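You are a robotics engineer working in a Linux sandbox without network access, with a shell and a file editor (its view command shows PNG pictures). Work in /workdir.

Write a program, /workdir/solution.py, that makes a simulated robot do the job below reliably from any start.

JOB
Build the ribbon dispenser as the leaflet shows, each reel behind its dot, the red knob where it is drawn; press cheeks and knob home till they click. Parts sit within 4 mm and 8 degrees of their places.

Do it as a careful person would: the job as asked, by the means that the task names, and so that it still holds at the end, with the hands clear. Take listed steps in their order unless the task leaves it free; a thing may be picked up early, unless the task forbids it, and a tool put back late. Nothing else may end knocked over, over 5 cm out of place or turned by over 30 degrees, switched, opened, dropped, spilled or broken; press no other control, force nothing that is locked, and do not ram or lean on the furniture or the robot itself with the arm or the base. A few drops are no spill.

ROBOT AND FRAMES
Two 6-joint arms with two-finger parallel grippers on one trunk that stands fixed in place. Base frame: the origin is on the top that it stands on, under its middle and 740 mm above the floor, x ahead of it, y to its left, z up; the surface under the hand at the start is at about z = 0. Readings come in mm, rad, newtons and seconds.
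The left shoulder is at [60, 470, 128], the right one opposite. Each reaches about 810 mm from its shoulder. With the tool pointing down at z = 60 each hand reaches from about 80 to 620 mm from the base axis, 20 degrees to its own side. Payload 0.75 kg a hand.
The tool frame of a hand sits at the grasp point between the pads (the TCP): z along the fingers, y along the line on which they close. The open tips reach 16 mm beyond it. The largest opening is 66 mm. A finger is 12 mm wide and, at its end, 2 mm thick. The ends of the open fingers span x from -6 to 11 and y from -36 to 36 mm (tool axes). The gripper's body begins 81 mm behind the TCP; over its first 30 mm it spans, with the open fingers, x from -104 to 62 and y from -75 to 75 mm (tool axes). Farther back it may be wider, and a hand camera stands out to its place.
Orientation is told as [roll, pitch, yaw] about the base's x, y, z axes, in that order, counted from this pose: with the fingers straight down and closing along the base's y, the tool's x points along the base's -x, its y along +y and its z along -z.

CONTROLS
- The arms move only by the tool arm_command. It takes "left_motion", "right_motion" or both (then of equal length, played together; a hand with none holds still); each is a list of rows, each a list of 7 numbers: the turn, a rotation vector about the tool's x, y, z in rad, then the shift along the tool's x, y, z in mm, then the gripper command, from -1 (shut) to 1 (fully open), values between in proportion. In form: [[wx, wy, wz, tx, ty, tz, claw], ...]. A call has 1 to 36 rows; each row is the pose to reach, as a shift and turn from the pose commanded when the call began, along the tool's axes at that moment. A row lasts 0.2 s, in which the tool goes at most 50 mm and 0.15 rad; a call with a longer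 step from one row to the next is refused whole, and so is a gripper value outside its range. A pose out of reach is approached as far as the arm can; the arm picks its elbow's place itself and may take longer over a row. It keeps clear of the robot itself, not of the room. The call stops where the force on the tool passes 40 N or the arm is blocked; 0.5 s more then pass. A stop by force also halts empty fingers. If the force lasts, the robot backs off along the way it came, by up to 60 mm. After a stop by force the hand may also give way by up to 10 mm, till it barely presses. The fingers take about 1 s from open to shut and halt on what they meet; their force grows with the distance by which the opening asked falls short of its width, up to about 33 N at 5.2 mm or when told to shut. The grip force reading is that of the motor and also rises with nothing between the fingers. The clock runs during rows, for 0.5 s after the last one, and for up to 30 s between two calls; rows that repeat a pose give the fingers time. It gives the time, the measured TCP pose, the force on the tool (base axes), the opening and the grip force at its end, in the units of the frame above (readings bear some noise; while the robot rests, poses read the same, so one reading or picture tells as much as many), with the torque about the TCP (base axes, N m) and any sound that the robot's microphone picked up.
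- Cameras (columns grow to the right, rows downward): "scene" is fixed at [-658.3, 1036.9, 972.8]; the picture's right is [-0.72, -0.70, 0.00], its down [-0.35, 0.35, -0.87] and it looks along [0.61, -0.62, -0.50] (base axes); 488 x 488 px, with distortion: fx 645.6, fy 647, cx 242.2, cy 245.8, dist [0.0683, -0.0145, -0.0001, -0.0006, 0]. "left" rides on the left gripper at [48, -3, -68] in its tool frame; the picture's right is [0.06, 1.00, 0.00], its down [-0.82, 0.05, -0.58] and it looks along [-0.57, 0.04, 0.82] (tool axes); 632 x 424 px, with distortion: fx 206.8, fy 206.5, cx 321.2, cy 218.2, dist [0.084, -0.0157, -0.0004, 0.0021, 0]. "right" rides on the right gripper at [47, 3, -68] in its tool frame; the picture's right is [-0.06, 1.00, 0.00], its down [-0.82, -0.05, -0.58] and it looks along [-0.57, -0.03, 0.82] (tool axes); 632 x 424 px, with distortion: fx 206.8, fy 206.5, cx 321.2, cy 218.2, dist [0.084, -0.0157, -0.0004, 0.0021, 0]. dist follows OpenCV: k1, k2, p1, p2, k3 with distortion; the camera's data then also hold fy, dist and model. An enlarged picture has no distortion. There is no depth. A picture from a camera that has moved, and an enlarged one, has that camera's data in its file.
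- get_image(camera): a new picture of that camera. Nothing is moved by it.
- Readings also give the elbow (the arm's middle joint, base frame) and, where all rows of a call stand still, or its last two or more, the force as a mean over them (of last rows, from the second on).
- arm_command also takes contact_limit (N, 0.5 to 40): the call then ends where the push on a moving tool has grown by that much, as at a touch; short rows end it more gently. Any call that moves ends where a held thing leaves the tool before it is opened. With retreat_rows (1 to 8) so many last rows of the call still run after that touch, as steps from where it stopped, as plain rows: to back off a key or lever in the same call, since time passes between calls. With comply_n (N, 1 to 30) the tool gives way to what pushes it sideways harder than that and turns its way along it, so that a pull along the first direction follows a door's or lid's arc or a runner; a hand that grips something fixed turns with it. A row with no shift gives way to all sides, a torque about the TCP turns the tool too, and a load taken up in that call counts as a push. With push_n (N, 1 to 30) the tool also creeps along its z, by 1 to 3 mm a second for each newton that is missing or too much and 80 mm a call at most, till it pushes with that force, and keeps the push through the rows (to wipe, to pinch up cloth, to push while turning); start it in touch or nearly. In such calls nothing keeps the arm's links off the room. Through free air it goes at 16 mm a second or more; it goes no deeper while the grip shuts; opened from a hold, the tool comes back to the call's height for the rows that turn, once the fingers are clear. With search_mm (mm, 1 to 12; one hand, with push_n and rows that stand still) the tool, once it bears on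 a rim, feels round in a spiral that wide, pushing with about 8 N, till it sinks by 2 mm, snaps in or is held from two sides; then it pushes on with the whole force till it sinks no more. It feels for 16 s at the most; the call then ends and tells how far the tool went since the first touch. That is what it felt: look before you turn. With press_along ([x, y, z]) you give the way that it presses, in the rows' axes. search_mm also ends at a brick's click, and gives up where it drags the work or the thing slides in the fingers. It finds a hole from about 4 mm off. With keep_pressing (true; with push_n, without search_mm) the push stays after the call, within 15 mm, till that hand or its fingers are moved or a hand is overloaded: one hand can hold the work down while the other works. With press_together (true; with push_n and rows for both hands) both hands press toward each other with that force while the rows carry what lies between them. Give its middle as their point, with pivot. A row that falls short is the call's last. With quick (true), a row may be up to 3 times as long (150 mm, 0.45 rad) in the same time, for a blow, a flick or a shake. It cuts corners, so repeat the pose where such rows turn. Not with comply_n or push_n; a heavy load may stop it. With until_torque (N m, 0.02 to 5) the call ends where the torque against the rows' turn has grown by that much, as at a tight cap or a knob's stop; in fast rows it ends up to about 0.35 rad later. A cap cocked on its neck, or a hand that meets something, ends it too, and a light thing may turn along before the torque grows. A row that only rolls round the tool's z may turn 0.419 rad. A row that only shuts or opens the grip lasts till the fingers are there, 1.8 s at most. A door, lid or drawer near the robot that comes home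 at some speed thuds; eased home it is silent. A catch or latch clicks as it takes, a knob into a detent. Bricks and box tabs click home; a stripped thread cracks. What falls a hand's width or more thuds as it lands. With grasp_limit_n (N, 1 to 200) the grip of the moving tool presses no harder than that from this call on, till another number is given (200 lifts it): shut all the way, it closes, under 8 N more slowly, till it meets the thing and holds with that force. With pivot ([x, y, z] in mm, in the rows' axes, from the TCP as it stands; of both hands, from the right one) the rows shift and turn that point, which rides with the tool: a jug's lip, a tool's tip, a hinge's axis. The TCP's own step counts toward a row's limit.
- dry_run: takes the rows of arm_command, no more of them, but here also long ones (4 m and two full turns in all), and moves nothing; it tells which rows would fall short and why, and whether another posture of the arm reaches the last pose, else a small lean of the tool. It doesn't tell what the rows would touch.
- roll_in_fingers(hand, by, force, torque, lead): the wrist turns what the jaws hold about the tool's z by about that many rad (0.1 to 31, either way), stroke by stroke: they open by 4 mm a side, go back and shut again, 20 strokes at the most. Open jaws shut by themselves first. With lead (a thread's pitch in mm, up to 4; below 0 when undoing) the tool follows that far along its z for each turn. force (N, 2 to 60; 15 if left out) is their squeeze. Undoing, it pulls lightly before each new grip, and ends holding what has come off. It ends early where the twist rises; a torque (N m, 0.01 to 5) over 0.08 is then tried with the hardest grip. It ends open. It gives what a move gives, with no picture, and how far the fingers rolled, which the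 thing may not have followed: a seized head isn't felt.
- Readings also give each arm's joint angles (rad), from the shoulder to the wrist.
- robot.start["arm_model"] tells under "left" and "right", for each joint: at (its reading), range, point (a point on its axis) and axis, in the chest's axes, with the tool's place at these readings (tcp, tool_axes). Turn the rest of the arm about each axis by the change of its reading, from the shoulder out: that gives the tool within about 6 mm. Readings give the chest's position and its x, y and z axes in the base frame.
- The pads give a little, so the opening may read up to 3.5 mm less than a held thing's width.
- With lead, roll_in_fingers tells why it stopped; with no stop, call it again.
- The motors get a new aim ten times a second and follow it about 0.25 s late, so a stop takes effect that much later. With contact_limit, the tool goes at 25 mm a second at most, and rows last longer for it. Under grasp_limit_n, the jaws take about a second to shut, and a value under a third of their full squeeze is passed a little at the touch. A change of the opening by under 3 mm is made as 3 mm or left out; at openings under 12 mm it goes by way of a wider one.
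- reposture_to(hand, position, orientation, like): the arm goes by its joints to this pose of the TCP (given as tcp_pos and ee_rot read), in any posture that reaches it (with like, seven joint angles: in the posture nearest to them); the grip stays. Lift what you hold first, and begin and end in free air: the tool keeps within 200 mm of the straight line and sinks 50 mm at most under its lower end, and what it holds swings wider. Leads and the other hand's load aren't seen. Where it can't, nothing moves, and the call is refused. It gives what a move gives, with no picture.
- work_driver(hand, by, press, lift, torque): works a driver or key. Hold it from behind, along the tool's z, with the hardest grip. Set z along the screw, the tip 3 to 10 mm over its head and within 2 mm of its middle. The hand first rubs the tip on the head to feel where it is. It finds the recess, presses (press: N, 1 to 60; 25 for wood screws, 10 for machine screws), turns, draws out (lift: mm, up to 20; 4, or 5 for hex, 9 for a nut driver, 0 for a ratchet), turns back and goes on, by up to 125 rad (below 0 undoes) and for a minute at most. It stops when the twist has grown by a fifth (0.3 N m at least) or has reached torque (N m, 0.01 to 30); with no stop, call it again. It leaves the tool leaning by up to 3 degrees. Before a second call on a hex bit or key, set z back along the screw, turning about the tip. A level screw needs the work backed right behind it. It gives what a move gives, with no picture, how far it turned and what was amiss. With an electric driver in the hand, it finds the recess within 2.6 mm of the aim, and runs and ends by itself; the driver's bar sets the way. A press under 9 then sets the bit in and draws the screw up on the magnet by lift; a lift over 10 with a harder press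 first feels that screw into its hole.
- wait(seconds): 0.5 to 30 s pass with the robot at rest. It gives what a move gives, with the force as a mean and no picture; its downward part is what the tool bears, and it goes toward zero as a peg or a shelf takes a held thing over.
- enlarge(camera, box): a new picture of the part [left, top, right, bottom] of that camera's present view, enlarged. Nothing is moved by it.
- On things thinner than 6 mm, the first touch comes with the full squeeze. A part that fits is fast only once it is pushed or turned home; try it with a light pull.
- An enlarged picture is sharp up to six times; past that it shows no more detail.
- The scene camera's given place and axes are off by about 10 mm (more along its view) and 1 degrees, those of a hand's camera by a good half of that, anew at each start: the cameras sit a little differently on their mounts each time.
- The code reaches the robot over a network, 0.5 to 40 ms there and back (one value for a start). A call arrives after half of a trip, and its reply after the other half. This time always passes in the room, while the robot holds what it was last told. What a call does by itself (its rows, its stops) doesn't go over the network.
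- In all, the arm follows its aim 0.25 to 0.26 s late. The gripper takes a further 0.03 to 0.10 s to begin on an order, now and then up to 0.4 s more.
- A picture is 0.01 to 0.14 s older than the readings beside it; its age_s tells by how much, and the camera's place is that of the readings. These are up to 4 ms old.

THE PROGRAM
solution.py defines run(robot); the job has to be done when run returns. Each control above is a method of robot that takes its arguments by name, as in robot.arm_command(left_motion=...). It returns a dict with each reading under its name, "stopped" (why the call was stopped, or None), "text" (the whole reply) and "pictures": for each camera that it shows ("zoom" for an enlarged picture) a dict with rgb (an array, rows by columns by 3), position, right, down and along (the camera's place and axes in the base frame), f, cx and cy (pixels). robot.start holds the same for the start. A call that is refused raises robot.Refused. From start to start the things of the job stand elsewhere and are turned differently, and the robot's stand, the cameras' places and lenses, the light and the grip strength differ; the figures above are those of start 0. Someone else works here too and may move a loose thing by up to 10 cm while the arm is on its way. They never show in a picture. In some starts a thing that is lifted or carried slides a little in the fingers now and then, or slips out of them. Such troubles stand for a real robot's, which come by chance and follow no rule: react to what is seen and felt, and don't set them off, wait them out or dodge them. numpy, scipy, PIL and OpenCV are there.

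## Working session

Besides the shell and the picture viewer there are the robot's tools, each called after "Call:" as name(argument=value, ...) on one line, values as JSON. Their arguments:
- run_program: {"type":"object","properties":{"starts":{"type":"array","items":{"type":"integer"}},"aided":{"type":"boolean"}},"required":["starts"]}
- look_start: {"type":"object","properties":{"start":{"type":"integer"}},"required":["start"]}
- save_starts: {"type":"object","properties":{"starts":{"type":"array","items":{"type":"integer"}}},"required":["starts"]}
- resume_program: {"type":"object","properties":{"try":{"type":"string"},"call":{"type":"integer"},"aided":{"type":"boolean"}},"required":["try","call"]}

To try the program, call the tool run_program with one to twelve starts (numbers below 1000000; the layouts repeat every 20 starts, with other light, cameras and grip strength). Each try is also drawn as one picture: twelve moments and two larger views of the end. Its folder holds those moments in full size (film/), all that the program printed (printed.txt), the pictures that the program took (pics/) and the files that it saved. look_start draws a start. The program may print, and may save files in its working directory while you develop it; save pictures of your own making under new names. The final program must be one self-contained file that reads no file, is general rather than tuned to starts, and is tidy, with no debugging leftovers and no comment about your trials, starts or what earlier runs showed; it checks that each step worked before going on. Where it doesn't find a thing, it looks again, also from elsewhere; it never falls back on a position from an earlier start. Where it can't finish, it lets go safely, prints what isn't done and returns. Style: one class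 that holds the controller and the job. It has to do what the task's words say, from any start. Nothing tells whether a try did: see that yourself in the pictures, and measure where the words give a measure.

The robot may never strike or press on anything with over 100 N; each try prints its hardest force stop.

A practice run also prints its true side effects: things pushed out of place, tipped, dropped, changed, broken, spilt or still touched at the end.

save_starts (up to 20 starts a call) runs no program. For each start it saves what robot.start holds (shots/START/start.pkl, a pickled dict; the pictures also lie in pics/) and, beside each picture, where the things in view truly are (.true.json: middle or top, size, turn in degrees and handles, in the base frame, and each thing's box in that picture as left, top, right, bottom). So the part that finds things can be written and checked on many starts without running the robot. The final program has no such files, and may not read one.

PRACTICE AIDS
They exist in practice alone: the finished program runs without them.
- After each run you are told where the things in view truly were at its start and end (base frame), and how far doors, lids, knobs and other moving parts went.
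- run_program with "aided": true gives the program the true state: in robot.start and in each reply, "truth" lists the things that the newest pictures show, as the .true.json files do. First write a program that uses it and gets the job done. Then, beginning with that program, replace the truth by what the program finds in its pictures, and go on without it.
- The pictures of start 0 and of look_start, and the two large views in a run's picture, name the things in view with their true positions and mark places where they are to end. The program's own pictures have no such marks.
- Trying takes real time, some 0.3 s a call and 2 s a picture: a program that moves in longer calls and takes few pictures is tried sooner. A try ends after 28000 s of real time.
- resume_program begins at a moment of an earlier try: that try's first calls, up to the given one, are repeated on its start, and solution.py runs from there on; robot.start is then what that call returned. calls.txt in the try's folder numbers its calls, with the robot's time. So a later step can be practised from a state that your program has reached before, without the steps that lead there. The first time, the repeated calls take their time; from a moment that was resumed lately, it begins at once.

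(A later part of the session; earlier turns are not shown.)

```bash
cd /workdir/dev && wc -l *.py && cat job.py
```

```text
     7 build.py
   458 ctl.py
    61 ctl0.py
   399 ctl_v1.py
    85 devtail.py
    10 dv.py
    28 e1.py
    25 e2.py
    14 e3.py
    15 e4.py
     7 e5.py
    26 e6.py
    49 e7.py
    24 e8.py
    33 e9.py
    12 ed.py
   199 find.py
   320 fit.py
    77 geom.py
    63 grips.py
   509 job.py
   269 job_v1.py
    94 kin.py
    27 meas.py
    16 mont.py
    36 shapecal.py
    85 shapes.py
     9 sheet.py
    13 t1.py
    54 t10.py
    15 t11.py
     9 t12.py
    14 t13.py
    20 t14.py
    11 t15.py
     9 t16.py
    11 t17.py
     7 t18.py
    23 t19.py
    52 t2.py
     6 t20.py
    11 t21.py
    30 t22.py
    12 t23.py
    14 t24.py
    13 t25.py
    19 t26.py
    17 t27.py
    12 t28.py
    10 t3.py
    29 t4.py
    12 t5.py
    19 t6.py
    35 t7.py
    47 t8.py
    30 t9.py
    11 viz.py
  3522 total
#<<
    # ------------------------------------------------------------ finding the parts

    def surroundings(self, but=None):
        """The base and all parts whose places are known."""
        return ([body(BASE, self.base)] + self.fitted(self.base, but)
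                + [body(part.form, part.T) for part in self.parts if part.T is not None and part is not but])

    def spot(self, arm, parts):
        """Looks for parts from where the arm is."""
        wide = self.look(arm)
        for part in parts:
            known = self.surroundings()
            if part.form is ROD:
                self.spot_rod(arm, wide, known)
                continue
            for seed in seeds(wide, part, [thing for thing in known if thing.form is BASE or thing.form is CHEEK])[:5]:
                if not hidden(seed[None], eye_of(wide), wide.fingers)[0]:
                    view = self.look(arm, seed, 50)
                    thing = locate(view, part, seed, view.fingers + known)
                    if thing.likeness > 0.6:
                        part.T = thing.T
                        break

    def spot_rod(self, arm, wide, known):
        best = Record(likeness=0.55, T=None)
        view = self.look(arm, at_height(wide, wide.centre + [(-130, -170), (130, 0)], 10), 0)
        for guess in locate_rod(view, self.rod, view.fingers + known, 0)[:3]:
            near = self.look(arm, apply(guess.T, [(0, 0, -10), (0, 0, 30)]), 25)
            search(near, [guess], guess, grid(None, None, None, (12, 1), (12, 1), None), near.fingers + known, 1.0)
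            thing = refine([near, view], self.rod, guess.T, near.fingers + known, 1.5 * DEG, 4.0)
            best = max(best, thing, key=lambda t: t.likeness)
        self.rod.T = best.T

    def survey(self, parts):
        """Looks for parts from one lookout after another, the nearest to where they should be first."""
        lookouts = [(arm, np.array([x, arm.side * y, 10.0])) for arm in self.arms
                    for x, y in ((430, 210 - 80 * (arm is self.left)), (300, 60), (400, 40), (280, 250), (400, 380),
                                 (170, 180), (250, 450))]
        for arm, target in sorted(lookouts, key=lambda lookout: np.linalg.norm((lookout[1] - parts[0].near)[:2])):
            missing = [part for part in parts if part.T is None and not part.placed]
            if not missing:
                return
            for axes in (tool_axes(0, -15 * DEG), self.outward(arm, target, 0, 25), self.outward(arm, target)):
                T = self.viewpoint(arm, target, 320, axes)
                if self.strain(arm, T) < np.inf and not arm.held:
                    self.park(self.other(arm))
                    arm.opening = OPEN
                    self.travel(arm, T)
                    self.spot(arm, missing)
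                    break

    def resight(self, arm, part):
        """Looks again at a loose part, which has to be where it was."""
        view = self.look(arm, apply(part.T, part.form.edges[::5, :3]), 14)
        others = view.fingers + self.surroundings(part)
        thing = body(part.form, part.T)
        search(view, [thing], thing, grid(None, None, None, (8, 1), (8, 1), None), others, 1.0)
        thing = refine([view], part, thing.T, others, np.array([1.5, 1.5, 3]) * DEG, (4, 4, 3), (1.2, 0.7, 0.35))
        part.near, part.T = part.T[:3, 3], thing.T if thing.merit > 0.6 else None
        if part.T is None:
            raise Setback('the %s is not where it was' % part.name)

    # ------------------------------------------------------------ planning

    def access(self, arm, part, T, hold, others):
        """The easiest way to have the hand at a hold of a part that is at T: its cost, and the
        part's pose as that hold counts it."""
        outline = np.vstack([finger_points(min(hold.width + 8, OPEN)), HAND_POINTS])
        bottom = apply(T, part.form.edges[:, :3])[:, 2].min()
        best = Record(cost=np.inf)
        for likeness in likenesses(part.form):
            tool = T @ likeness @ hold.T
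            if tool[2, 2] > -0.4:
                continue
            points = apply(tool, outline)
            if points[:, 2].min() < bottom or (points[:, 0] - 0.33 * points[:, 2]).max() > LEAFLET_X:
                continue
            room = min(clearance(points, others), clearance(points[-len(HAND_POINTS):], self.limits))
            if room > 1:
                cost = (self.strain(arm, tool) + 2 * (1 + tool[2, 2]) + max(0.0, 4 - room) / 2
                        + 0.3 * max(0.0, tool[0, 0]))
                if cost < best.cost:
                    best = Record(cost=cost, T=T @ likeness)
        return best

    def stops(self, part, others):
        """Poses in which a part may be put down, on the free table round the base."""
        y = self.station[1, 3]
        for place in ((322, -40), (322, 40), (240, y + 185), (240, y - 185), (150, y + 140), (150, y - 140)):
            for stance, yaws in stances(part.form)[:2]:
                for yaw in yaws[::3]:
                    T = flat(*place, 0, yaw) @ frame(apply(stance, part.form.middle) * [-1, -1, 0]) @ stance
                    if clearance(apply(T, part.form.edges[:, :3]), others + self.limits) > 8:
                        yield T

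    def route(self, part):
        """The best arm and hold to bring a part to its seat, or else to a stop on the way there."""
        others = self.surroundings(part)

        def open_ways(T, ways):
            found = [Record(arm=w.arm, hold=w.hold, start=w.end, end=self.access(w.arm, part, T, w.hold, others),
                            cost=w.cost) for w in ways]
            for way in found:
                way.cost += way.end.cost
            return sorted([way for way in found if way.cost < np.inf], key=lambda way: way.cost)

        ways = [Record(arm=arm, hold=hold, end=None, cost=hold.cost) for arm in self.arms for hold in grips(part.form)]
        takes, seat = open_ways(part.T, ways), self.base @ part.seat
        plans = [Record(final=True, **vars(way)) for way in open_ways(seat, takes)[:1]]
        if takes and not (plans and plans[0].cost < 7):
            fits = open_ways(seat, ways)
            for stop in self.stops(part, others):
                for way in open_ways(stop, takes)[:1]:
                    way.cost += 3 + min([onward.cost for onward in open_ways(stop, fits)] + [30])
                    plans.append(Record(final=False, **vars(way)))
        if not plans:
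            part.near, part.T = part.T[:3, 3], None
            raise Setback('the %s is out of reach' % part.name)
        return min(plans, key=lambda plan: plan.cost)

    # ------------------------------------------------------------ taking and holding

    def backed(self, T, distance):
        return T @ frame((0, 0, -distance))

    def take(self, part, plan):
        """Takes a part and lifts it clear."""
        arm, hold, part.T = plan.arm, plan.hold, plan.start.T
        self.park(self.other(arm))
        arm.opening = OPEN
        self.travel(arm, self.backed(part.T @ hold.T, 75))
        self.resight(arm, part)
        arm.opening = min(hold.width + 18, OPEN)
        self.move(arm, self.backed(part.T @ hold.T, 40))
        self.settle(arm, self.backed(part.T @ hold.T, 40), 1.5, 3)
        self.resight(arm, part)
        self.move(arm, part.T @ hold.T, step=10)
        self.settle(arm, part.T @ hold.T, 1.0, 3)
        slide = twist_between(inv(hold.T), inv(self.hand(arm)) @ part.T) * [0, 1, 0, 1, 0, 1]
        self.open_to(arm, 0)
        arm.held, part.T = Record(part=part, hold=hold, T=nudged(inv(hold.T), slide), setbacks=0), None
        self.check_grip(arm)
        self.move(arm, shifted(self.hand(arm), 25 * EZ), step=10)
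        self.check_held(arm)

    def gripping(self, arm):
        return -4.5 < arm.width - arm.held.hold.width < 2.5

    def check_grip(self, arm):
        if not self.gripping(arm):
            raise Setback('the %s is not in the fingers' % arm.held.part.name)

    def check_held(self, arm):
        """Sees how the part sits in the fingers."""
        self.check_grip(arm)
        part = arm.held.part
        view = self.look(arm, apply(self.hand(arm) @ arm.held.T, part.form.edges[::5, :3]), 12)
        others = view.fingers + self.surroundings(part)
        spread = (np.array([1, 2, 1]) * DEG, (2, 1, 2), (1.0, 0.5, 0.25), view.hand)
        thing = refine([view], part, arm.held.T, others, *spread)
        if thing.merit < 0.8:
            pad = body(None, np.eye(4), parent=body(None, frame(PAD_X * EX), parent=view.hand))
            slid = body(part.form, frame(-PAD_X * EX) @ arm.held.T, parent=pad)
            search(view, [slid], pad, grid(None, (21 * DEG, 1.5 * DEG), None, (10, 1), None, (12, 1)), others, 1.0)
            slid = refine([view], part, inv(view.hand.T) @ world(slid), others, *spread)
            thing = slid if slid.merit > thing.merit + 0.12 else thing
        log('held', part.name, round(thing.merit, 2), tw(arm.held.T, thing.T))
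        if thing.merit > 0.55:
            arm.held.T = thing.T
        return thing.merit > 0.55

    def let_go(self, arm, room=8.0):
        """Opens the fingers by so much and backs off. Returns where the part was left."""
        T = self.hand(arm) @ arm.held.T
        self.open_to(arm, min(arm.held.hold.width + room, OPEN))
        arm.held = None
        self.back_off(arm)
        return T

    def back_off(self, arm, distance=60.0):
        if arm.adrift:
            self.retreat(arm, -distance * self.hand(arm)[:3, 2])
        else:
            self.move(arm, self.backed(self.hand(arm), distance))

    def set_down(self, arm, T):
        part = arm.held.part
        self.travel(arm, shifted(T @ inv(arm.held.T), 25 * EZ))
        self.check_held(arm)
        tool = T @ inv(arm.held.T)
        self.settle(arm, shifted(tool, 10 * EZ), 1.5, 4)
        self.move(arm, shifted(tool, -1.0 * EZ), step=4)
        self.let_go(arm, 16)
        part.T = T

    def holding(self, arm, T):
        """The tool's pose with its part at T in the base's frame."""
        return self.base @ T @ inv(arm.held.T)

    def held_at(self, arm):
        """The held part's pose in the base's frame."""
        return inv(self.base) @ self.hand(arm) @ arm.held.T

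    def see_base(self, arm):
        if not self.sight_base(arm) and not self.sight_base(arm, wide=True):
            raise Setback('the base is not where it was')

    def bring(self, arm, T, within=1.0):
        """Brings the held part to a pose in the base's frame, by a fresh look at both."""
        self.move(arm, self.holding(arm, T), step=12)
        self.check_held(arm)
        self.sight_base(arm)
        self.settle(arm, self.holding(arm, T), within)

    def put_aside(self, arm):
        """Puts down what the hand holds."""
        part, hold = arm.held.part, arm.held.hold
        others = self.surroundings(part)
        end = min([self.access(arm, part, shifted(T, 3 * EZ), hold, others) for T in self.stops(part, others)]
                  + [Record(cost=np.inf)], key=lambda way: way.cost)
        if end.cost < np.inf:
            self.set_down(arm, end.T)
        else:
            self.travel(arm, frame((240, self.station[1, 3] + 190 * arm.side, 90), self.hand(arm)[:3, :3]))
            T = self.hand(arm) @ arm.held.T
            points = np.vstack([apply(T, part.form.edges[:, :3]), apply(self.hand(arm), finger_points(OPEN))])
            self.move(arm, shifted(self.hand(arm), (3 - points[:, 2].min()) * EZ), step=8)
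            part.near = self.let_go(arm, 20)[:3, 3]

    def fetch(self, part, offset):
        """Takes a part and carries it near its seat. Returns the arm and the seat as its hold counts it."""
        for _ in range(4):
            arm = next((arm for arm in self.arms if arm.held and arm.held.part is part), None)
            if arm:
                end = self.access(arm, part, self.base @ part.seat, arm.held.hold, self.surroundings(part))
                if end.cost < np.inf:
                    seat, before = inv(self.base) @ end.T, self.base
                    self.travel(arm, self.holding(arm, shifted(seat, offset)))
                    self.see_base(arm)
                    if np.linalg.norm(twist_between(before, self.base) * [0, 0, 150, 1, 1, 0]) > 20:
                        raise Setback('the base has been moved')
                    self.check_held(arm)
                    return arm, seat
                self.put_aside(arm)
            self.survey([part])
            if part.T is None:
                raise Setback('the %s is not to be seen' % part.name)
            plan = self.route(part)
            log('plan', part.name, plan.final, round(plan.cost, 2), plan.arm.name, plan.hold.width, ps(plan.start.T @ plan.hold.T), ps(plan.end.T @ plan.hold.T))
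            self.take(part, plan)
            if not plan.final:
                self.set_down(plan.arm, plan.end.T)
        raise Setback('the %s cannot be brought to its place' % part.name)

    def seated(self, view, part):
        """Whether a view shows the part on its seat."""
        thing = refine([view], part, part.seat, view.fingers + self.surroundings(part), parent=body(None, self.base))
        miss = twist_between(part.seat, thing.T)
        log('seat', part.name, round(thing.likeness, 2), round(thing.merit, 2), tw(part.seat, thing.T))
        return thing.merit > 0.62 and np.linalg.norm(miss[3:]) < 3.5 and np.linalg.norm(miss[:3]) < 7 * DEG

    def confirm(self, arm, part):
        self.sight_base(arm)
        if not self.seated(self.look(arm, apply(self.base @ part.seat, part.form.edges[::5, :3]), 14), part):
            raise Setback('the %s is not seen on its seat' % part.name)

    def inspect(self):
        """Looks over the parts on the base. Those that are not on their seats are to be fitted again."""
        doubtful = [part for part in self.parts if part.placed]
        middle = self.base[:3, 3] + 40 * EZ
        for swing, pitch in ((0, 25), (40, 15), (-40, 15)):
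            for arm in self.arms:
                T = self.viewpoint(arm, middle, 260, self.outward(arm, middle, swing, pitch))
                if doubtful and not arm.held and self.strain(arm, T) < np.inf:
                    self.park(self.other(arm))
                    self.travel(arm, T)
                    self.see_base(arm)
                    view = self.look(arm, apply(self.base, [(x, y, 40) for x in (-125, 125) for y in (-25, 30)]), 20)
                    doubtful = [part for part in doubtful if not self.seated(view, part)]
        for part in doubtful:
            part.placed, part.done, part.near = False, False, apply(self.base @ part.seat, part.form.middle)

    # ------------------------------------------------------------ cheeks and reels

    def fit_cheek(self, part):
        loose = [cheek for cheek in self.cheeks if not cheek.placed]
        if not any(arm.held for arm in self.arms):
            self.survey(loose)
            for cheek, T in zip(loose, sorted([c.T for c in loose], key=lambda T: np.inf if T is None else -T[1, 3])):
                cheek.T = T
        arm, seat = self.fetch(part, 50 * EZ)
        clicks = self.clicks
        for spiral in (3, 3, 4, 5):
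            self.bring(arm, shifted(seat, (DECK - SLOT_FLOOR + 2) * EZ))
            self.base_touched()
            self.play(self.still(arm, 3), push_n=10, press_along=self.along(arm, -EZ), search_mm=spiral)
            bears = bool(self.reply['stopped'])
            self.check_held(arm)
            self.sight_base(arm)
            log('entered', bears, tw(seat, self.held_at(arm)), arm.force)
            miss = twist_between(seat, self.held_at(arm))[3:]
            if self.clicks > clicks or miss[2] < 7 and (bears or np.hypot(*miss[:2]) < 1.5):
                break
            self.retreat(arm, 35 * EZ)
            self.check_held(arm)
            self.see_base(arm)
        else:
            raise Setback('the %s does not go into its slot' % part.name)
        self.let_go(arm, 30)
        part.placed, part.done = True, self.clicks > clicks
        self.confirm(arm, part)

    def press_cheek(self, part):
        ways = [(arm, self.base @ part.seat @ frame((0, 0, 61 + 16), tool_axes(yaw)) @ frame((-PAD_X, 0, 0)))
                for arm in self.arms for yaw in (0, np.pi)]
        arm, home = min(ways, key=lambda way: self.strain(*way) + abs(posture_for(way[0].true, way[1])[0][5]) / 10)
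        home = inv(self.base) @ home
        self.park(self.other(arm))
        arm.opening = OPEN
        self.travel(arm, self.base @ shifted(home, 50 * EZ))
        self.confirm(arm, part)
        arm.opening = 12
        self.move(arm, self.base @ shifted(home, 10 * EZ))
        self.settle(arm, self.base @ shifted(home, 10 * EZ))
        clicks = self.clicks
        self.base_touched()
        self.move(arm, self.base @ shifted(home, 2 * EZ), step=3)
        for force in range(5, 70, 5):
            went = self.lean((arm, self.base @ shifted(home, 2 * EZ), -force * EZ))
            miss = twist_between(home, inv(self.base) @ self.hand(arm))
            log('thumb', arm.name, force, tw(home, inv(self.base) @ self.hand(arm)), arm.force)
            part.done = self.clicks > clicks or arm.force[2] > 30 and abs(miss[5]) < 1
            if part.done or not went or miss[5] < -6 or np.hypot(*miss[3:5]) > 8:
                break
        if arm.adrift:
            self.retreat(arm, 30 * EZ)
        self.move(arm, self.base @ shifted(home, 15 * EZ))
        arm.opening = OPEN
        self.move(arm, self.base @ shifted(home, 50 * EZ))
        self.confirm(arm, part)
        if not part.done:
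            raise Setback('the %s has not clicked' % part.name)

    def fit_reel(self, part):
        arm, seat = self.fetch(part, 50 * EZ)
        self.bring(arm, shifted(seat, 12 * EZ))
        self.base_touched()
        self.move(arm, self.holding(arm, shifted(seat, -2 * EZ)), step=4)
        log('after', tw(seat, self.held_at(arm)), arm.force)
        self.let_go(arm)
        part.placed = part.done = True
        self.confirm(arm, part)

    # ------------------------------------------------------------ rod and knob

    def stand_by(self, arm):
        """Puts a hand beside the base, where its camera looks between the reels at the purple end."""
        ways = [self.base @ frame((x, side * 72, 55), tool_axes(side * -90 * DEG, lean * DEG))
                for side in (-1, 1) for x in (55, 80) for lean in (0, 12)]
        arm.opening = OPEN
        self.travel(arm, min(ways, key=lambda T: self.strain(arm, T) + 0.5 * (1 + T[2, 2])))

    def watch(self, arm, guess):
        """The base's pose and a view of it, from a hand that stands by."""
        view = self.look(arm, apply(guess, [(x, y, z) for x in (-10, 125) for y, z in ((-48, 20), (3, 65))]), 0)
        base = body(BASE, guess, np.array([0.3, 0.3, 1.5]) * DEG, (5, 5, 1))
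        fit([view], [base], view.fingers + self.fitted(guess), (2.5, 1.5, 0.7, 0.35))
        return base, view

    def fit_rod(self, part):
        arm, seat = self.fetch(part, -(ROD_LENGTH + 22) * EX + 15 * EZ)
        helper, out = self.other(arm), ROD_LENGTH + 22
        self.stand_by(helper)
        self.bring(arm, shifted(seat, -out * EX))
        seen = self.watch(helper, self.base)[0].T
        self.base_touched()
        while out > 0:
            out = max(0, out - (9 if out > ROD_LENGTH or out < 50 else 16))
            self.creep(arm, self.holding(arm, shifted(seat, -out * EX)))
            log('rod', out, tw(shifted(seat, -out * EX), self.held_at(arm)), arm.force)
            base, view = self.watch(helper, seen)
            if out > 200:
                self.sight_base(arm)
            elif base.match > 0.7:
                moved = inv(seen) @ base.T
                self.base = self.base @ flat(*moved[:2, 3], 0, heading(moved[:3, 0]))
            log('   base', round(base.match, 2), base.seen, tw(np.eye(4), inv(seen) @ base.T))
            seen = base.T
            self.check_held(arm)
            if out < 100:
                thing = refine([view], part, self.held_at(arm), view.fingers + self.fitted(seen), np.array([0.1, 1, 0.2]) * DEG, (2, 0.5, 1), parent=body(None, seen))
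                log('   tip', round(thing.merit, 2), thing.seen, apply(thing.T, ROD_LENGTH * EZ), apply(self.held_at(arm), ROD_LENGTH * EZ))
        self.let_go(arm, 20)
        part.placed = part.done = True
        self.inspect()
        if not part.done:
            raise RuntimeError('rod')

    def backing(self, side, x):
        """The tool's pose, in the base's frame, with the back of its shut fingers flat against an end
        of the rod; side is 1 for the knob's end."""
        axes = tool_axes(np.pi * (side > 0), -20 * DEG)
        return frame(np.array([x, MIDLINE, SLOT_FLOOR + HOLE_HEIGHT - 10]) - axes @ [-1.2, 0, 16], axes)

    def fit_knob(self, part):
        arm, seat = self.fetch(part, 35 * EX + 15 * EZ)
        helper = self.other(arm)
        stay = self.backing(-1, -SLOT_X - 5 - HEAD_LENGTH)
        helper.opening = OPEN
        self.travel(helper, self.base @ shifted(stay, [-20, 0, 40]))
        self.confirm(helper, self.rod)
        helper.opening = 0
        self.move(helper, self.base @ shifted(stay, -8 * EX))
        self.settle(helper, self.base @ shifted(stay, -8 * EX))
        self.move(helper, self.base @ stay, step=3)
        self.bring(arm, shifted(seat, 19 * EX - 0.8 * EZ), 0.8)
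        clicks = self.clicks
        self.base_touched()
        self.move(arm, self.holding(arm, shifted(seat, 5 * EX - 0.8 * EZ)), step=3)
        way = self.base[:3, 0]
        for force in range(4, 50, 4):
            went = self.lean((arm, self.holding(arm, shifted(seat, 3 * EX - 0.8 * EZ)), -force * way), (helper, self.base @ stay, force * way))
            log('knob', force, tw(seat, self.held_at(arm)), arm.force, tw(stay, inv(self.base) @ self.hand(helper)), helper.force)
            if self.clicks > clicks or not went:
                break
        self.lean((arm, self.hand(arm), 0 * way), (helper, self.hand(helper), 0 * way))
        self.see_base(arm)
        self.check_held(arm)
        log('knob end', tw(seat, self.held_at(arm)))
        self.move(helper, shifted(self.hand(helper), -10 * way))
        self.let_go(arm, 16)
        self.back_off(helper)
        part.placed, part.done = True, self.clicks > clicks
        self.inspect()
        raise RuntimeError('knob')

    # ------------------------------------------------------------ the whole job

    def choose_station(self):
        """Picks the place to build in, between the rack and the board, and marks what the hands keep off."""
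        self.survey(self.reels)
        rack = np.clip(np.median([reel.T[1, 3] for reel in self.reels if reel.T is not None] or [-290]), -300, -130)
        self.station = flat(240, 0.6 * rack + 84, 0, -90 * DEG)
        self.limits = [body(Record(solids=[solid]), np.eye(4)) for solid in
                       (block(350, 520, -500, 500, -9, 26), block(190, 520, rack + 595, 900, -9, 118))]

    def recover(self):
        """Gets both hands clear after a setback, and finds the base again."""
        for arm in self.arms:
            if arm.held and not self.gripping(arm):
                arm.held.part.near, arm.held = self.hand(arm)[:3, 3], None
            if self.hand(arm)[2, 3] < 100:
                if arm.held:
                    self.retreat(arm, 50 * EZ)
                else:
                    self.open_to(arm, min(arm.width + 12, OPEN))
                    self.back_off(arm)
            if not arm.held:
                self.open_to(arm, OPEN)
        if self.base is not None:
            self.base_touched()
            self.find_base()
        for arm in self.arms:
            if arm.held:
                arm.held.setbacks += 1
                if arm.held.setbacks > 1:
                    self.put_aside(arm)
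        if self.station is not None:
            self.inspect()

    def next_step(self):
        """Does the next thing that the job needs."""
        if self.station is None:
            self.get_ready()
            self.choose_station()
        if self.off_station() > (40 if self.cheeks[0].placed else 20):
            for arm in self.arms:
                if arm.held:
                    self.put_aside(arm)
            self.shift_base()
        for arm in self.arms:
            if self.views_of_base(arm) < 6:
                self.learn_arm(arm)
        part = next(part for part in self.parts if not part.done)
        if part.form is CHEEK:
            self.press_cheek(part) if part.placed else self.fit_cheek(part)
        elif part.form is REEL:
            self.fit_reel(part)
        else:
            self.fit_rod(part) if part.form is ROD else self.fit_knob(part)

    def build(self):
        setbacks, shaken = 0, False
        for _ in range(40):
            try:
                if shaken:
                    self.recover()
                shaken = False
                if all(part.done for part in self.parts) or setbacks > 4:
                    break
                self.next_step()
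            except Setback as setback:
                print('Setback: %s.' % setback)
                log('SETBACK', setback)
                setbacks, shaken = setbacks + 1, True
        for arm in self.arms:
            self.park(arm)
        print('Not done:', [part.name for part in self.parts if not part.done])
```

```bash
cd /workdir/dev && cat ctl.py
```

```text
from grips import *
#<<
# ---------------------------------------------------------------- the robot and the job

SIGHT = unit([-0.14, 0, 1])                               # the clearest line of sight, in tool axes
HAND_POINTS = np.array([(x, y, z) for x in (-35, 15, 62) for y in range(-75, 76, 25) for z in (-81, -111)]
                       + [(x, y, z) for x, z in ((-104, -100), (-104, -150), (-70, -90), (58, -62), (38, -62))
                          for y in (-25, 0, 25)], float)
STIFFNESS = np.array([100.0, 280, 280, 60, 80, 20])       # of the joints, N m / rad
CARRY_HEIGHT, OPEN, TURNING_X = 140.0, 66.0, 212.0


class Setback(Exception):
    """A step did not go as it should."""


def new_part(name, form, tint, seat):
    """A part: its seat on the base, its pose T while it lies loose and known, where to look for it
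    first, whether it is on its seat, and whether it is done."""
    near = np.array([420.0, -210 if form is REEL else 130, 0])
    return Record(name=name, form=form, tint=tint, seat=seat, T=None, near=near, placed=False, done=False)


def on_axle(x):
    return frame((x, MIDLINE, SLOT_FLOOR + HOLE_HEIGHT), turn(EY * 90 * DEG))


def read_pose(reply, name):
    return frame(reply[name + '_tcp_pos'], tool_axes(*reply[name + '_ee_rot'][::-1]))


class Dispenser:
    """Drives both arms and builds the ribbon dispenser."""

    def __init__(self, robot):
        self.robot = robot
        start = robot.start
        chest = frame(start['chest position'], np.array(start['chest axes']).T)
        self.arms = []
        for name, side in (('left', 1), ('right', -1)):
            chain, read = arm_chain(start['arm_model'][name], chest), read_pose(start, name)
            mount = inv(read) @ camera_pose(start['pictures'][name])
            self.arms.append(Record(name=name, side=side, chain=chain, true=chain, errors=np.zeros(18), aim=read,
                                    bias=np.zeros(6), adrift=False, opening=OPEN, mount=mount, lens=mount, held=None,
                                    wide=make_view(start['pictures'][name], None)))
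        self.left, self.right = self.arms
        self.clicks = 0
        self.note(start)
        self.sightings, self.rests = [], []
        self.base = self.station = None
        self.limits = []
        self.cheeks = [new_part(end + ' cheek', CHEEK, 'brown', frame((x, MIDLINE, SLOT_FLOOR)))
                       for end, x in (('pink', -SLOT_X), ('purple', SLOT_X))]
        self.reels = [new_part(colour + ' reel', REEL, colour, on_axle(x)) for colour, x in zip(COLOURS, POCKET_X)]
        self.rod = new_part('rod', ROD, 'beech', on_axle(-SLOT_X - 5))
        self.knob = new_part('knob', KNOB, 'red', on_axle(SLOT_X + 6))
        self.parts = self.cheeks + self.reels + [self.rod, self.knob]

    # ------------------------------------------------------------ moving

    def note(self, reply):
        for arm in self.arms:
            angles = np.array(reply[arm.name + '_joint angles'])[JOINTS]
            arm.q = joints_for(arm.chain, read_pose(reply, arm.name), angles, bounded=False)[0]
            arm.width = reply[arm.name + '_width']
            arm.force = np.array(reply[arm.name + '_ft_force'], float)
        self.clicks += any(word in reply['text'].partition('heard')[2] for word in ('snap', 'click'))
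        self.reply = reply

    def hand(self, arm):
        return forward(arm.true, arm.q)[0]

    def play(self, *courses, **options):
        """Plays (arm, joint aims) courses of equal length. Returns whether they ran to their end."""
        for first in range(0, len(courses[0][1]), 36):
            motions = {}
            for arm, course in courses:
                back, rows = inv(arm.aim), []
                for q in course[first:first + 36]:
                    arm.aim = forward(arm.chain, q)[0]
                    step = back @ arm.aim
                    rows.append([*turn_of(step).tolist(), *step[:3, 3].tolist(), arm.opening / 33 - 1])
                motions[arm.name + '_motion'] = rows
            self.note(self.robot.arm_command(**motions, **options))
            stopped = self.reply['stopped'] or 'out of reach' in self.reply['text']
            if stopped or 'push_n' in options:
                for arm, _ in courses:
                    arm.aim, arm.goal, arm.adrift = read_pose(self.reply, arm.name), np.zeros(6), True
            if 'left the tool' in (self.reply['stopped'] or ''):
                raise Setback('a part has slipped from the fingers')
            if stopped:
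                return False
        return True

    def follow(self, arm, path, rest=2, **options):
        """Leads the arm along joint angles, aiming past each by most of the joints' friction."""
        self.reset_aim(arm)
        reach = np.linalg.norm((forward(arm.true, path[-1])[0][:3, 3] - arm.true.points[0])[:2])
        friction = np.array([3.0, 0.02 * reach, 5.0, 0.5, 0.0, 3.5]) / 1000
        course, sense, turned = [], np.zeros(6), arm.q.copy()
        for q in path:
            moved = np.abs(q - turned) > 8e-4
            sense, turned = np.where(moved, np.sign(q - turned), sense), np.where(moved, q, turned)
            course.append(q + arm.bias + friction * sense)
        arm.goal = path[-1]
        return self.play((arm, self.spaced(arm, course + [course[-1]] * rest + [path[-1] + arm.bias])), **options)

    def spaced(self, arm, course):
        """The course, with aims put in where a step would be too long for a row."""
        aims, here = [self.aimed(arm)], arm.aim
        for q in course:
            last, here = here, forward(arm.chain, q)[0]
            step = twist_between(last, here)
            count = 1 + int(max(np.linalg.norm(step[:3]) / 0.135, np.linalg.norm(step[3:]) / 45))
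            aims += list(np.linspace(aims[-1], q, count + 1)[1:])
        return aims[1:]

    def aimed(self, arm):
        return joints_for(arm.chain, arm.aim, arm.q, bounded=False)[0]

    def path(self, arm, q0, q1, step):
        """Joint angles that take the tool along a straight line, step mm a row, easing in and out."""
        a, b = forward(arm.true, q0)[0], forward(arm.true, q1)[0]
        length = max(np.linalg.norm(b[:3, 3] - a[:3, 3]), 330 * np.abs(q1 - q0).max(),
                     330 * np.linalg.norm(twist_between(a, b)[:3]))
        count = int(np.ceil(1.3 * length / step + 0.01))
        t = np.arange(1, count + 1) / count
        path = []
        for share in 0.55 * t + 0.45 * t * t * (3 - 2 * t):
            q = q0 + share * (q1 - q0)
            T = frame(a[:3, 3] + share * (b[:3, 3] - a[:3, 3]), forward(arm.true, q)[0][:3, :3])
            path.append(joints_for(arm.true, T, q)[0])
        return path[:-1] + [q1]

    def move(self, arm, *poses, step=20.0, **options):
        """Moves the tool straight to each pose in turn, in the posture that it has."""
        path = [arm.q]
        for T in poses:
            path += self.path(arm, path[-1], joints_for(arm.true, T, path[-1])[0], step)
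        return self.follow(arm, path[1:], **options)

    def travel(self, arm, T, height=CARRY_HEIGHT):
        """Moves the tool up, across and down to a pose."""
        here, goal = self.hand(arm), posture_for(arm.true, T)[0]
        stops = [goal]
        if np.linalg.norm((T - here)[:2, 3]) > 30 or np.abs(goal - arm.q).max() > 0.4:
            stops = [self.raised(arm, arm.q, height), self.raised(arm, goal, height), goal]
        path = [arm.q]
        for q in stops:
            if np.abs(q - path[-1]).max() > 1e-3 or q is goal:
                path += self.path(arm, path[-1], q, 28.0)
        if not self.follow(arm, path[1:]):
            raise Setback('the %s arm was stopped on its way' % arm.name)

    def raised(self, arm, q, height):
        """Joint angles with the tool lifted to a height, and drawn in as far as that needs."""
        T = forward(arm.true, q)[0]
        if T[2, 3] >= height:
            return q
        inward = unit((arm.true.points[0] - T[:3, 3]) * [1, 1, 0])
        for back in range(0, 90, 10):
            lifted, miss = joints_for(arm.true, shifted(T, (height - T[2, 3]) * EZ + back * inward), q)
            if miss < 1:
                break
        return lifted

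    def settle(self, arm, T, within=1.2, tries=6):
        """Corrects the aim till the readings put the tool at a pose. Returns the miss that is left."""
        goal = joints_for(arm.true, T, arm.q)[0]
        for _ in range(tries):
            if np.abs(arm.goal - goal).max() < 1e-3:
                arm.bias = np.clip(arm.bias + 0.6 * np.clip(goal - arm.q, -0.015, 0.015), -0.04, 0.04)
            if self.miss(arm, T) < within:
                break
            self.follow(arm, self.path(arm, arm.q, goal, 10.0))
        return self.miss(arm, T)

    def creep(self, arm, T):
        """Moves the tool to a pose nearby, and corrects the next aim by what it has missed."""
        went = self.move(arm, T, step=6)
        if went:
            arm.bias = np.clip(arm.bias + 0.55 * np.clip(arm.goal - arm.q, -0.008, 0.008), -0.05, 0.05)
        return went

    def miss(self, arm, T):
        return float(np.linalg.norm(twist_between(self.hand(arm), T) * [60, 60, 60, 1, 1, 1]))

    def still(self, arm, rows):
        return arm, [self.aimed(arm)] * rows

    def open_to(self, arm, opening, **options):
        arm.opening = float(opening)
        self.play(self.still(arm, 2), **options)

    def along(self, arm, way):
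        """A true direction, as the arm's own controls count it in its tool's axes."""
        ahead = joints_for(arm.true, shifted(self.hand(arm), 5 * way), arm.q, bounded=False)[0]
        return unit((inv(forward(arm.chain, arm.q)[0]) @ forward(arm.chain, ahead)[0])[:3, 3]).tolist()

    def retreat(self, arm, shift):
        """Shifts the aim straight, from wherever it is."""
        length = np.linalg.norm(shift)
        way, count = np.array(self.along(arm, unit(shift))), int(length / 8) + 1
        rows = [[0, 0, 0, *(way * length * min(1, (i + 1) / count)).tolist(), arm.opening / 33 - 1] for i in range(count + 1)]
        self.note(self.robot.arm_command(**{arm.name + '_motion': rows}))
        arm.aim, arm.goal, arm.adrift = read_pose(self.reply, arm.name), np.zeros(6), True

    def reset_aim(self, arm):
        """Makes the commanded pose known again, if a call has shifted it."""
        if arm.adrift:
            aim = forward(arm.chain, arm.q + arm.bias)[0]
            angles = Rotation.from_matrix(aim[:3, :3] @ tool_axes()).as_euler('xyz')
            try:
                self.note(self.robot.reposture_to(hand=arm.name, position=aim[:3, 3].tolist(), orientation=angles.tolist(),
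                                                  like=list(self.reply[arm.name + '_joint angles'])))
            except self.robot.Refused:
                return
            arm.aim, arm.adrift = aim, False

    def give(self, arm, force):
        """How far (mm) the tool gives way to a force."""
        J = forward(arm.true, arm.q)[1][3:]
        return J @ (J.T @ force / 1000 / STIFFNESS)

    def lean(self, *pushes):
        """For each (arm, pose, force) the aim goes to the pose and on by what makes that force."""
        courses = []
        for arm, T, force in pushes:
            goal = joints_for(arm.true, T, arm.q)[0]
            torque = forward(arm.true, goal)[1][3:].T @ force / 1000
            first = self.aimed(arm)
            last = goal + arm.bias + torque / STIFFNESS
            courses.append((arm, [first + share * (last - first) for share in (0.25, 0.5, 0.75, 1, 1, 1)]))
            arm.goal = np.zeros(6)
        return self.play(*courses)

    def room(self, arm, q):
        """How far (mm) the arm is from meeting the robot's own body."""
        T = forward(arm.chain, q)[0]
        wrist = apply(T, -200 * EZ)
        forearm = wrist + 150 * unit((arm.chain.points[0] - wrist) * [1, 1, 0])
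        return min(np.hypot(*apply(T, HAND_POINTS)[:, :2].T).min() - 85, np.hypot(*wrist[:2]) - 178,
                   np.hypot(*forearm[:2]) - 150, np.hypot(wrist[0], wrist[2] - 128) - 178)

    def strain(self, arm, T, floor=12.0):
        """How awkward a tool pose is for an arm: 0 if easy, infinite if it is not to be had."""
        q, miss = posture_for(arm.true, T)
        room = self.room(arm, q)
        if miss > 0.5 or room < 0 or apply(T, HAND_POINTS)[:, 2].min() < floor:
            return np.inf
        return (max(0.0, 1.0 - q[2]) * 3 + max(0.0, 0.6 - abs(q[4])) * 4 + max(0.0, q[4] - 1.6) * 4
                + max(0.0, abs(q[5]) - 2.5) * 3 + max(0.0, 25 - room) / 15)

    def park(self, arm):
        T = frame((230, arm.side * 400, 210), tool_axes(0, -10 * DEG))
        if np.linalg.norm((T - self.hand(arm))[:3, 3]) > 40:
            self.travel(arm, T)

    def other(self, arm):
        return self.right if arm is self.left else self.left

    # ------------------------------------------------------------ seeing

    def look(self, arm, points=None, margin=12.0):
        """A picture from the hand's camera, enlarged to the given points and a margin (mm) round them."""
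        if points is None:
            picture = self.robot.get_image(camera=arm.name)['pictures'][arm.name]
        else:
            wide = arm.wide
            wide.camera = body(None, self.hand(arm) @ arm.lens)
            around = np.reshape(points, (-1, 1, 3)) + margin * np.vstack([np.eye(3), -np.eye(3)])
            uv = np.clip(project(wide, around.reshape(-1, 3)), 0, wide.size)
            half = wide.size / 2 * np.clip((np.ptp(uv, axis=0) / wide.size).max(), 1 / 6, 0.98)
            middle = np.clip((uv.min(0) + uv.max(0)) / 2, half, wide.size - half)
            box = np.r_[middle - half, middle + half].tolist()
            picture = self.robot.enlarge(camera=arm.name, box=box)['pictures']['zoom']
        arm.q = joints_for(arm.chain, camera_pose(picture) @ inv(arm.mount), arm.q, bounded=False)[0]
        hand = body(None, self.hand(arm))
        view = make_view(picture, body(None, arm.lens, parent=hand))
        view.arm, view.q, view.hand, view.fingers = arm, arm.q, hand, fingers(FINGER, arm.width, hand)
        return view

    def viewpoint(self, arm, target, distance, axes):
        """The tool pose with these axes from which the camera sees a point well."""
        return frame(np.asarray(target, float) - axes @ (arm.lens[:3, 3] + distance * SIGHT), axes)

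    def outward(self, arm, target, swing=0.0, pitch=0.0, roll=0.0):
        """Tool axes that face from the arm's shoulder to a point, swung, pitched and rolled (degrees)."""
        yaw = heading(np.asarray(target) - arm.true.points[0])
        return turn(EZ * yaw) @ turn(EY * -pitch * DEG + EX * roll * DEG) @ tool_axes(swing * DEG)

    def locate_lens(self, arm):
        """Finds where the camera truly sits on the hand, from the open fingers in its picture."""
        view = self.look(arm, apply(self.hand(arm), [(0, y, z) for y in (-40, 40) for z in (20, -15)]), 8)
        view.camera = body(None, arm.mount, 0.6 * DEG, 6)
        pair = fingers(FINGER_OUTLINE, arm.width, None)
        search(view, pair, view.camera, grid(None, None, None, (14, 1.5), (12, 1.5), (16, 2)))
        fit([view], pair, blurs=(2, 1, 0.5, 0.25))
        if min(finger.match for finger in pair) < 0.7:
            return False
        arm.lens = view.camera.T
        return True

    def views_of_base(self, arm):
        return sum(s.arm is arm for s in self.sightings)

    def base_points(self):
        return apply(self.base, [(x, y, DECK) for x in (-120, 120) for y in (-48, 48)])

    def fitted(self, base, but=None):
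        return [body(part.form, base @ part.seat) for part in self.parts if part.placed and part is not but]

    def in_hands(self):
        return [body(arm.held.part.form, self.hand(arm) @ arm.held.T) for arm in self.arms if arm.held]

    def sight_base(self, arm, wide=False):
        """Looks for the base from where the arm is; a good sighting also teaches the arm's errors."""
        count = self.views_of_base(arm)
        slack = (5.0, 3.0, 2.0)[count] * DEG if count < 3 else 0.6 * DEG
        view = self.look(arm, None if wide or self.base is None else self.base_points(), 10 + 500 * slack)
        for guess in [self.base] * (count >= 3) + base_guesses(view)[:3]:
            hiding = view.fingers + self.fitted(guess) + self.in_hands()
            base = track_base(view, guess, hiding) if guess is self.base else fit_base(view, guess, hiding, slack)
            if base.match > 0.66 and base.seen > 150 or guess is self.base and base.match > 0.75 and base.seen > 50:
                break
        else:
            return False
        level = flat(*base.T[:2, 3], 0, heading(base.T[:3, 0]))
        if not self.rests or self.rests[-1] is None:
            self.rests[-1:] = [level]
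        elif np.linalg.norm(twist_between(level, self.rests[-1]) * [0, 0, 200, 1, 1, 0]) > 3 + 600 * slack:
            self.rests.append(level)
        relative = inv(view.hand.T) @ base.T
        weight = np.linalg.inv(base.cov + np.diag(np.r_[[0.1 * DEG] * 3, [0.4] * 3] ** 2))
        self.sightings.append(Record(arm=arm, q=view.q, relative=relative, weight=weight,
                                     rest=len(self.rests) - 1, tried=False))
        calibrate(self.arms, self.sightings, self.rests)
        self.base = forward(arm.true, view.q)[0] @ relative
        return True

    def base_touched(self):
        if self.rests[-1] is not None:
            self.rests.append(None)

    def find_base(self, arm=None):
        """Finds the base: where it was, and else all over the table."""
        if self.base is not None:
            arm = arm or min(self.arms, key=lambda a: np.linalg.norm((self.hand(a) - self.base)[:2, 3]))
            if np.linalg.norm((self.hand(arm) - self.base)[:2, 3]) < 150 and self.sight_base(arm):
                return arm
            self.park(self.other(arm))
            for pitch, swing in ((10, 0), (25, 40), (25, -40), (40, 0)):
                T = self.viewpoint(arm, self.base[:3, 3], 290, self.outward(arm, self.base[:3, 3], swing, pitch))
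                if self.strain(arm, T) < np.inf:
                    self.travel(arm, T)
                    if self.sight_base(arm) or self.sight_base(arm, wide=True):
                        return arm
        for x, y, swing in ((250, 60, 0), (250, 220, 0), (300, 60, 50), (220, 100, -50), (380, 200, 0)):
            for arm in self.arms[::-1]:
                target = (x, arm.side * y, 0)
                T = self.viewpoint(arm, target, 350, self.outward(arm, target, swing * arm.side, 15))
                if self.strain(arm, T) < np.inf and not arm.held:
                    self.park(self.other(arm))
                    self.travel(arm, T)
                    if self.sight_base(arm, wide=True):
                        return arm
        raise Setback('the base is not to be seen')

    def learn_arm(self, arm, wanted=6):
        """Looks at the base from several sides, to learn how far the arm is from its readings."""
        self.park(self.other(arm))
        for distance, swing, pitch, roll in ((270, 0, 15, 0), (250, 60, 15, 15), (220, 90, 0, -15), (250, -60, 15, -15),
                                             (220, -90, 5, 15), (230, 0, 38, 0), (280, 30, 30, 20), (280, -30, 30, -20),
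                                             (300, 70, 35, 0), (300, -70, 35, 0), (330, 0, 45, 0)):
            if self.views_of_base(arm) >= wanted:
                break
            middle = self.base[:3, 3] + DECK * EZ
            T = self.viewpoint(arm, middle, distance, self.outward(arm, middle, swing, pitch, roll))
            if self.strain(arm, T) < np.inf:
                self.travel(arm, T)
                if not self.sight_base(arm):
                    self.sight_base(arm, wide=True)

    def get_ready(self):
        for arm in sorted(self.arms, key=lambda a: -a.side * self.hand(a)[1, 3]):
            self.park(arm)
        for arm in self.arms:
            for yaw, x in ((0, 300), (-50, 260), (40, 300), (-90, 240)):
                self.travel(arm, frame((x, arm.side * 330, 190), tool_axes(arm.side * yaw * DEG)))
                if self.locate_lens(arm):
                    break
        self.learn_arm(self.find_base())
        self.learn_arm(self.right)

    # ------------------------------------------------------------ the base

    def off_station(self):
        return np.linalg.norm(twist_between(self.base, self.station) * [0, 0, 150, 1, 1, 0])

    def shift_base(self):
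        """Carries the base to the station."""
        for _ in range(6):
            self.find_base()
            if self.off_station() < 15:
                return
            yaw, y = heading(self.base[:3, 0]), np.clip(self.base[1, 3], -40, 0)
            level, plans = flat(*self.base[:2, 3], 0, yaw), []
            ends = [self.station, flat(TURNING_X, y, 0, heading(self.station[:3, 0])), flat(TURNING_X + 10, y, 0, yaw)]
            for arm in self.arms:
                for hold in base_grips(self.reels[0].placed):
                    first = self.strain(arm, level @ hold.T)
                    plans += [(hold.cost + 3 * i + max(first, self.strain(arm, shifted(end @ hold.T, 15 * EZ))), arm, hold, end)
                              for i, end in enumerate(ends) if first < np.inf and np.abs(end - level).max() > 0.2]
            cost, arm, hold, end = min(plans + [(np.inf,) * 4], key=lambda plan: plan[0])
            if cost == np.inf:
                raise Setback('the base is out of reach')
            self.learn_arm(arm)
            self.carry_base(arm, hold, end)
        raise Setback('the base could not be put in its place')

    def carry_base(self, arm, hold, end):
        arm.opening, before = OPEN, self.base
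        self.travel(arm, self.hover(arm, self.base @ hold.T, 70))
        for height in (45, 14):
            if not self.sight_base(arm) or np.linalg.norm((self.base - before)[:3, 3]) > 15:
                return
            arm.opening = min(hold.width + 18, OPEN)
            self.move(arm, self.hover(arm, self.base @ hold.T, height))
        grip = self.base @ hold.T
        self.settle(arm, shifted(grip, 14 * EZ))
        if not self.sight_base(arm) or np.linalg.norm((self.base - before)[:3, 3]) > 15:
            return
        self.move(arm, grip, step=8)
        self.settle(arm, grip, 1.5, 2)
        self.base_touched()
        self.open_to(arm, 0)
        if -6 < arm.width - hold.width < 3.5:
            lifted, above = shifted(grip, 14 * EZ), shifted(end @ hold.T, 14 * EZ)
            first, last = joints_for(arm.true, lifted, arm.q)[0], posture_for(arm.true, above)[0]
            stops = [first, last]
            if abs(wrap(heading(end[:3, 0]) - heading(self.base[:3, 0]))) > 12 * DEG:
                stops[1:1] = [joints_for(arm.true, shifted(T, (TURNING_X - middle[0, 3]) * EX), q)[0]
                              for T, middle, q in ((lifted, self.base, first), (above, end, last))]
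            path = [arm.q]
            for q in stops:
                path += self.path(arm, path[-1], q, 20)
            self.follow(arm, path[1:])
            self.settle(arm, above, 2)
            self.move(arm, end @ hold.T, step=5)
            self.base = self.hand(arm) @ inv(hold.T)
        self.open_to(arm, min(hold.width + 18, OPEN))
        self.move(arm, self.hover(arm, self.hand(arm), 70))
        self.open_to(arm, OPEN)

    def hover(self, arm, T, height):
        """A pose so much above T, drawn in as far as the arm needs."""
        q = self.raised(arm, posture_for(arm.true, T)[0], T[2, 3] + height)
        return forward(arm.true, q)[0]
```

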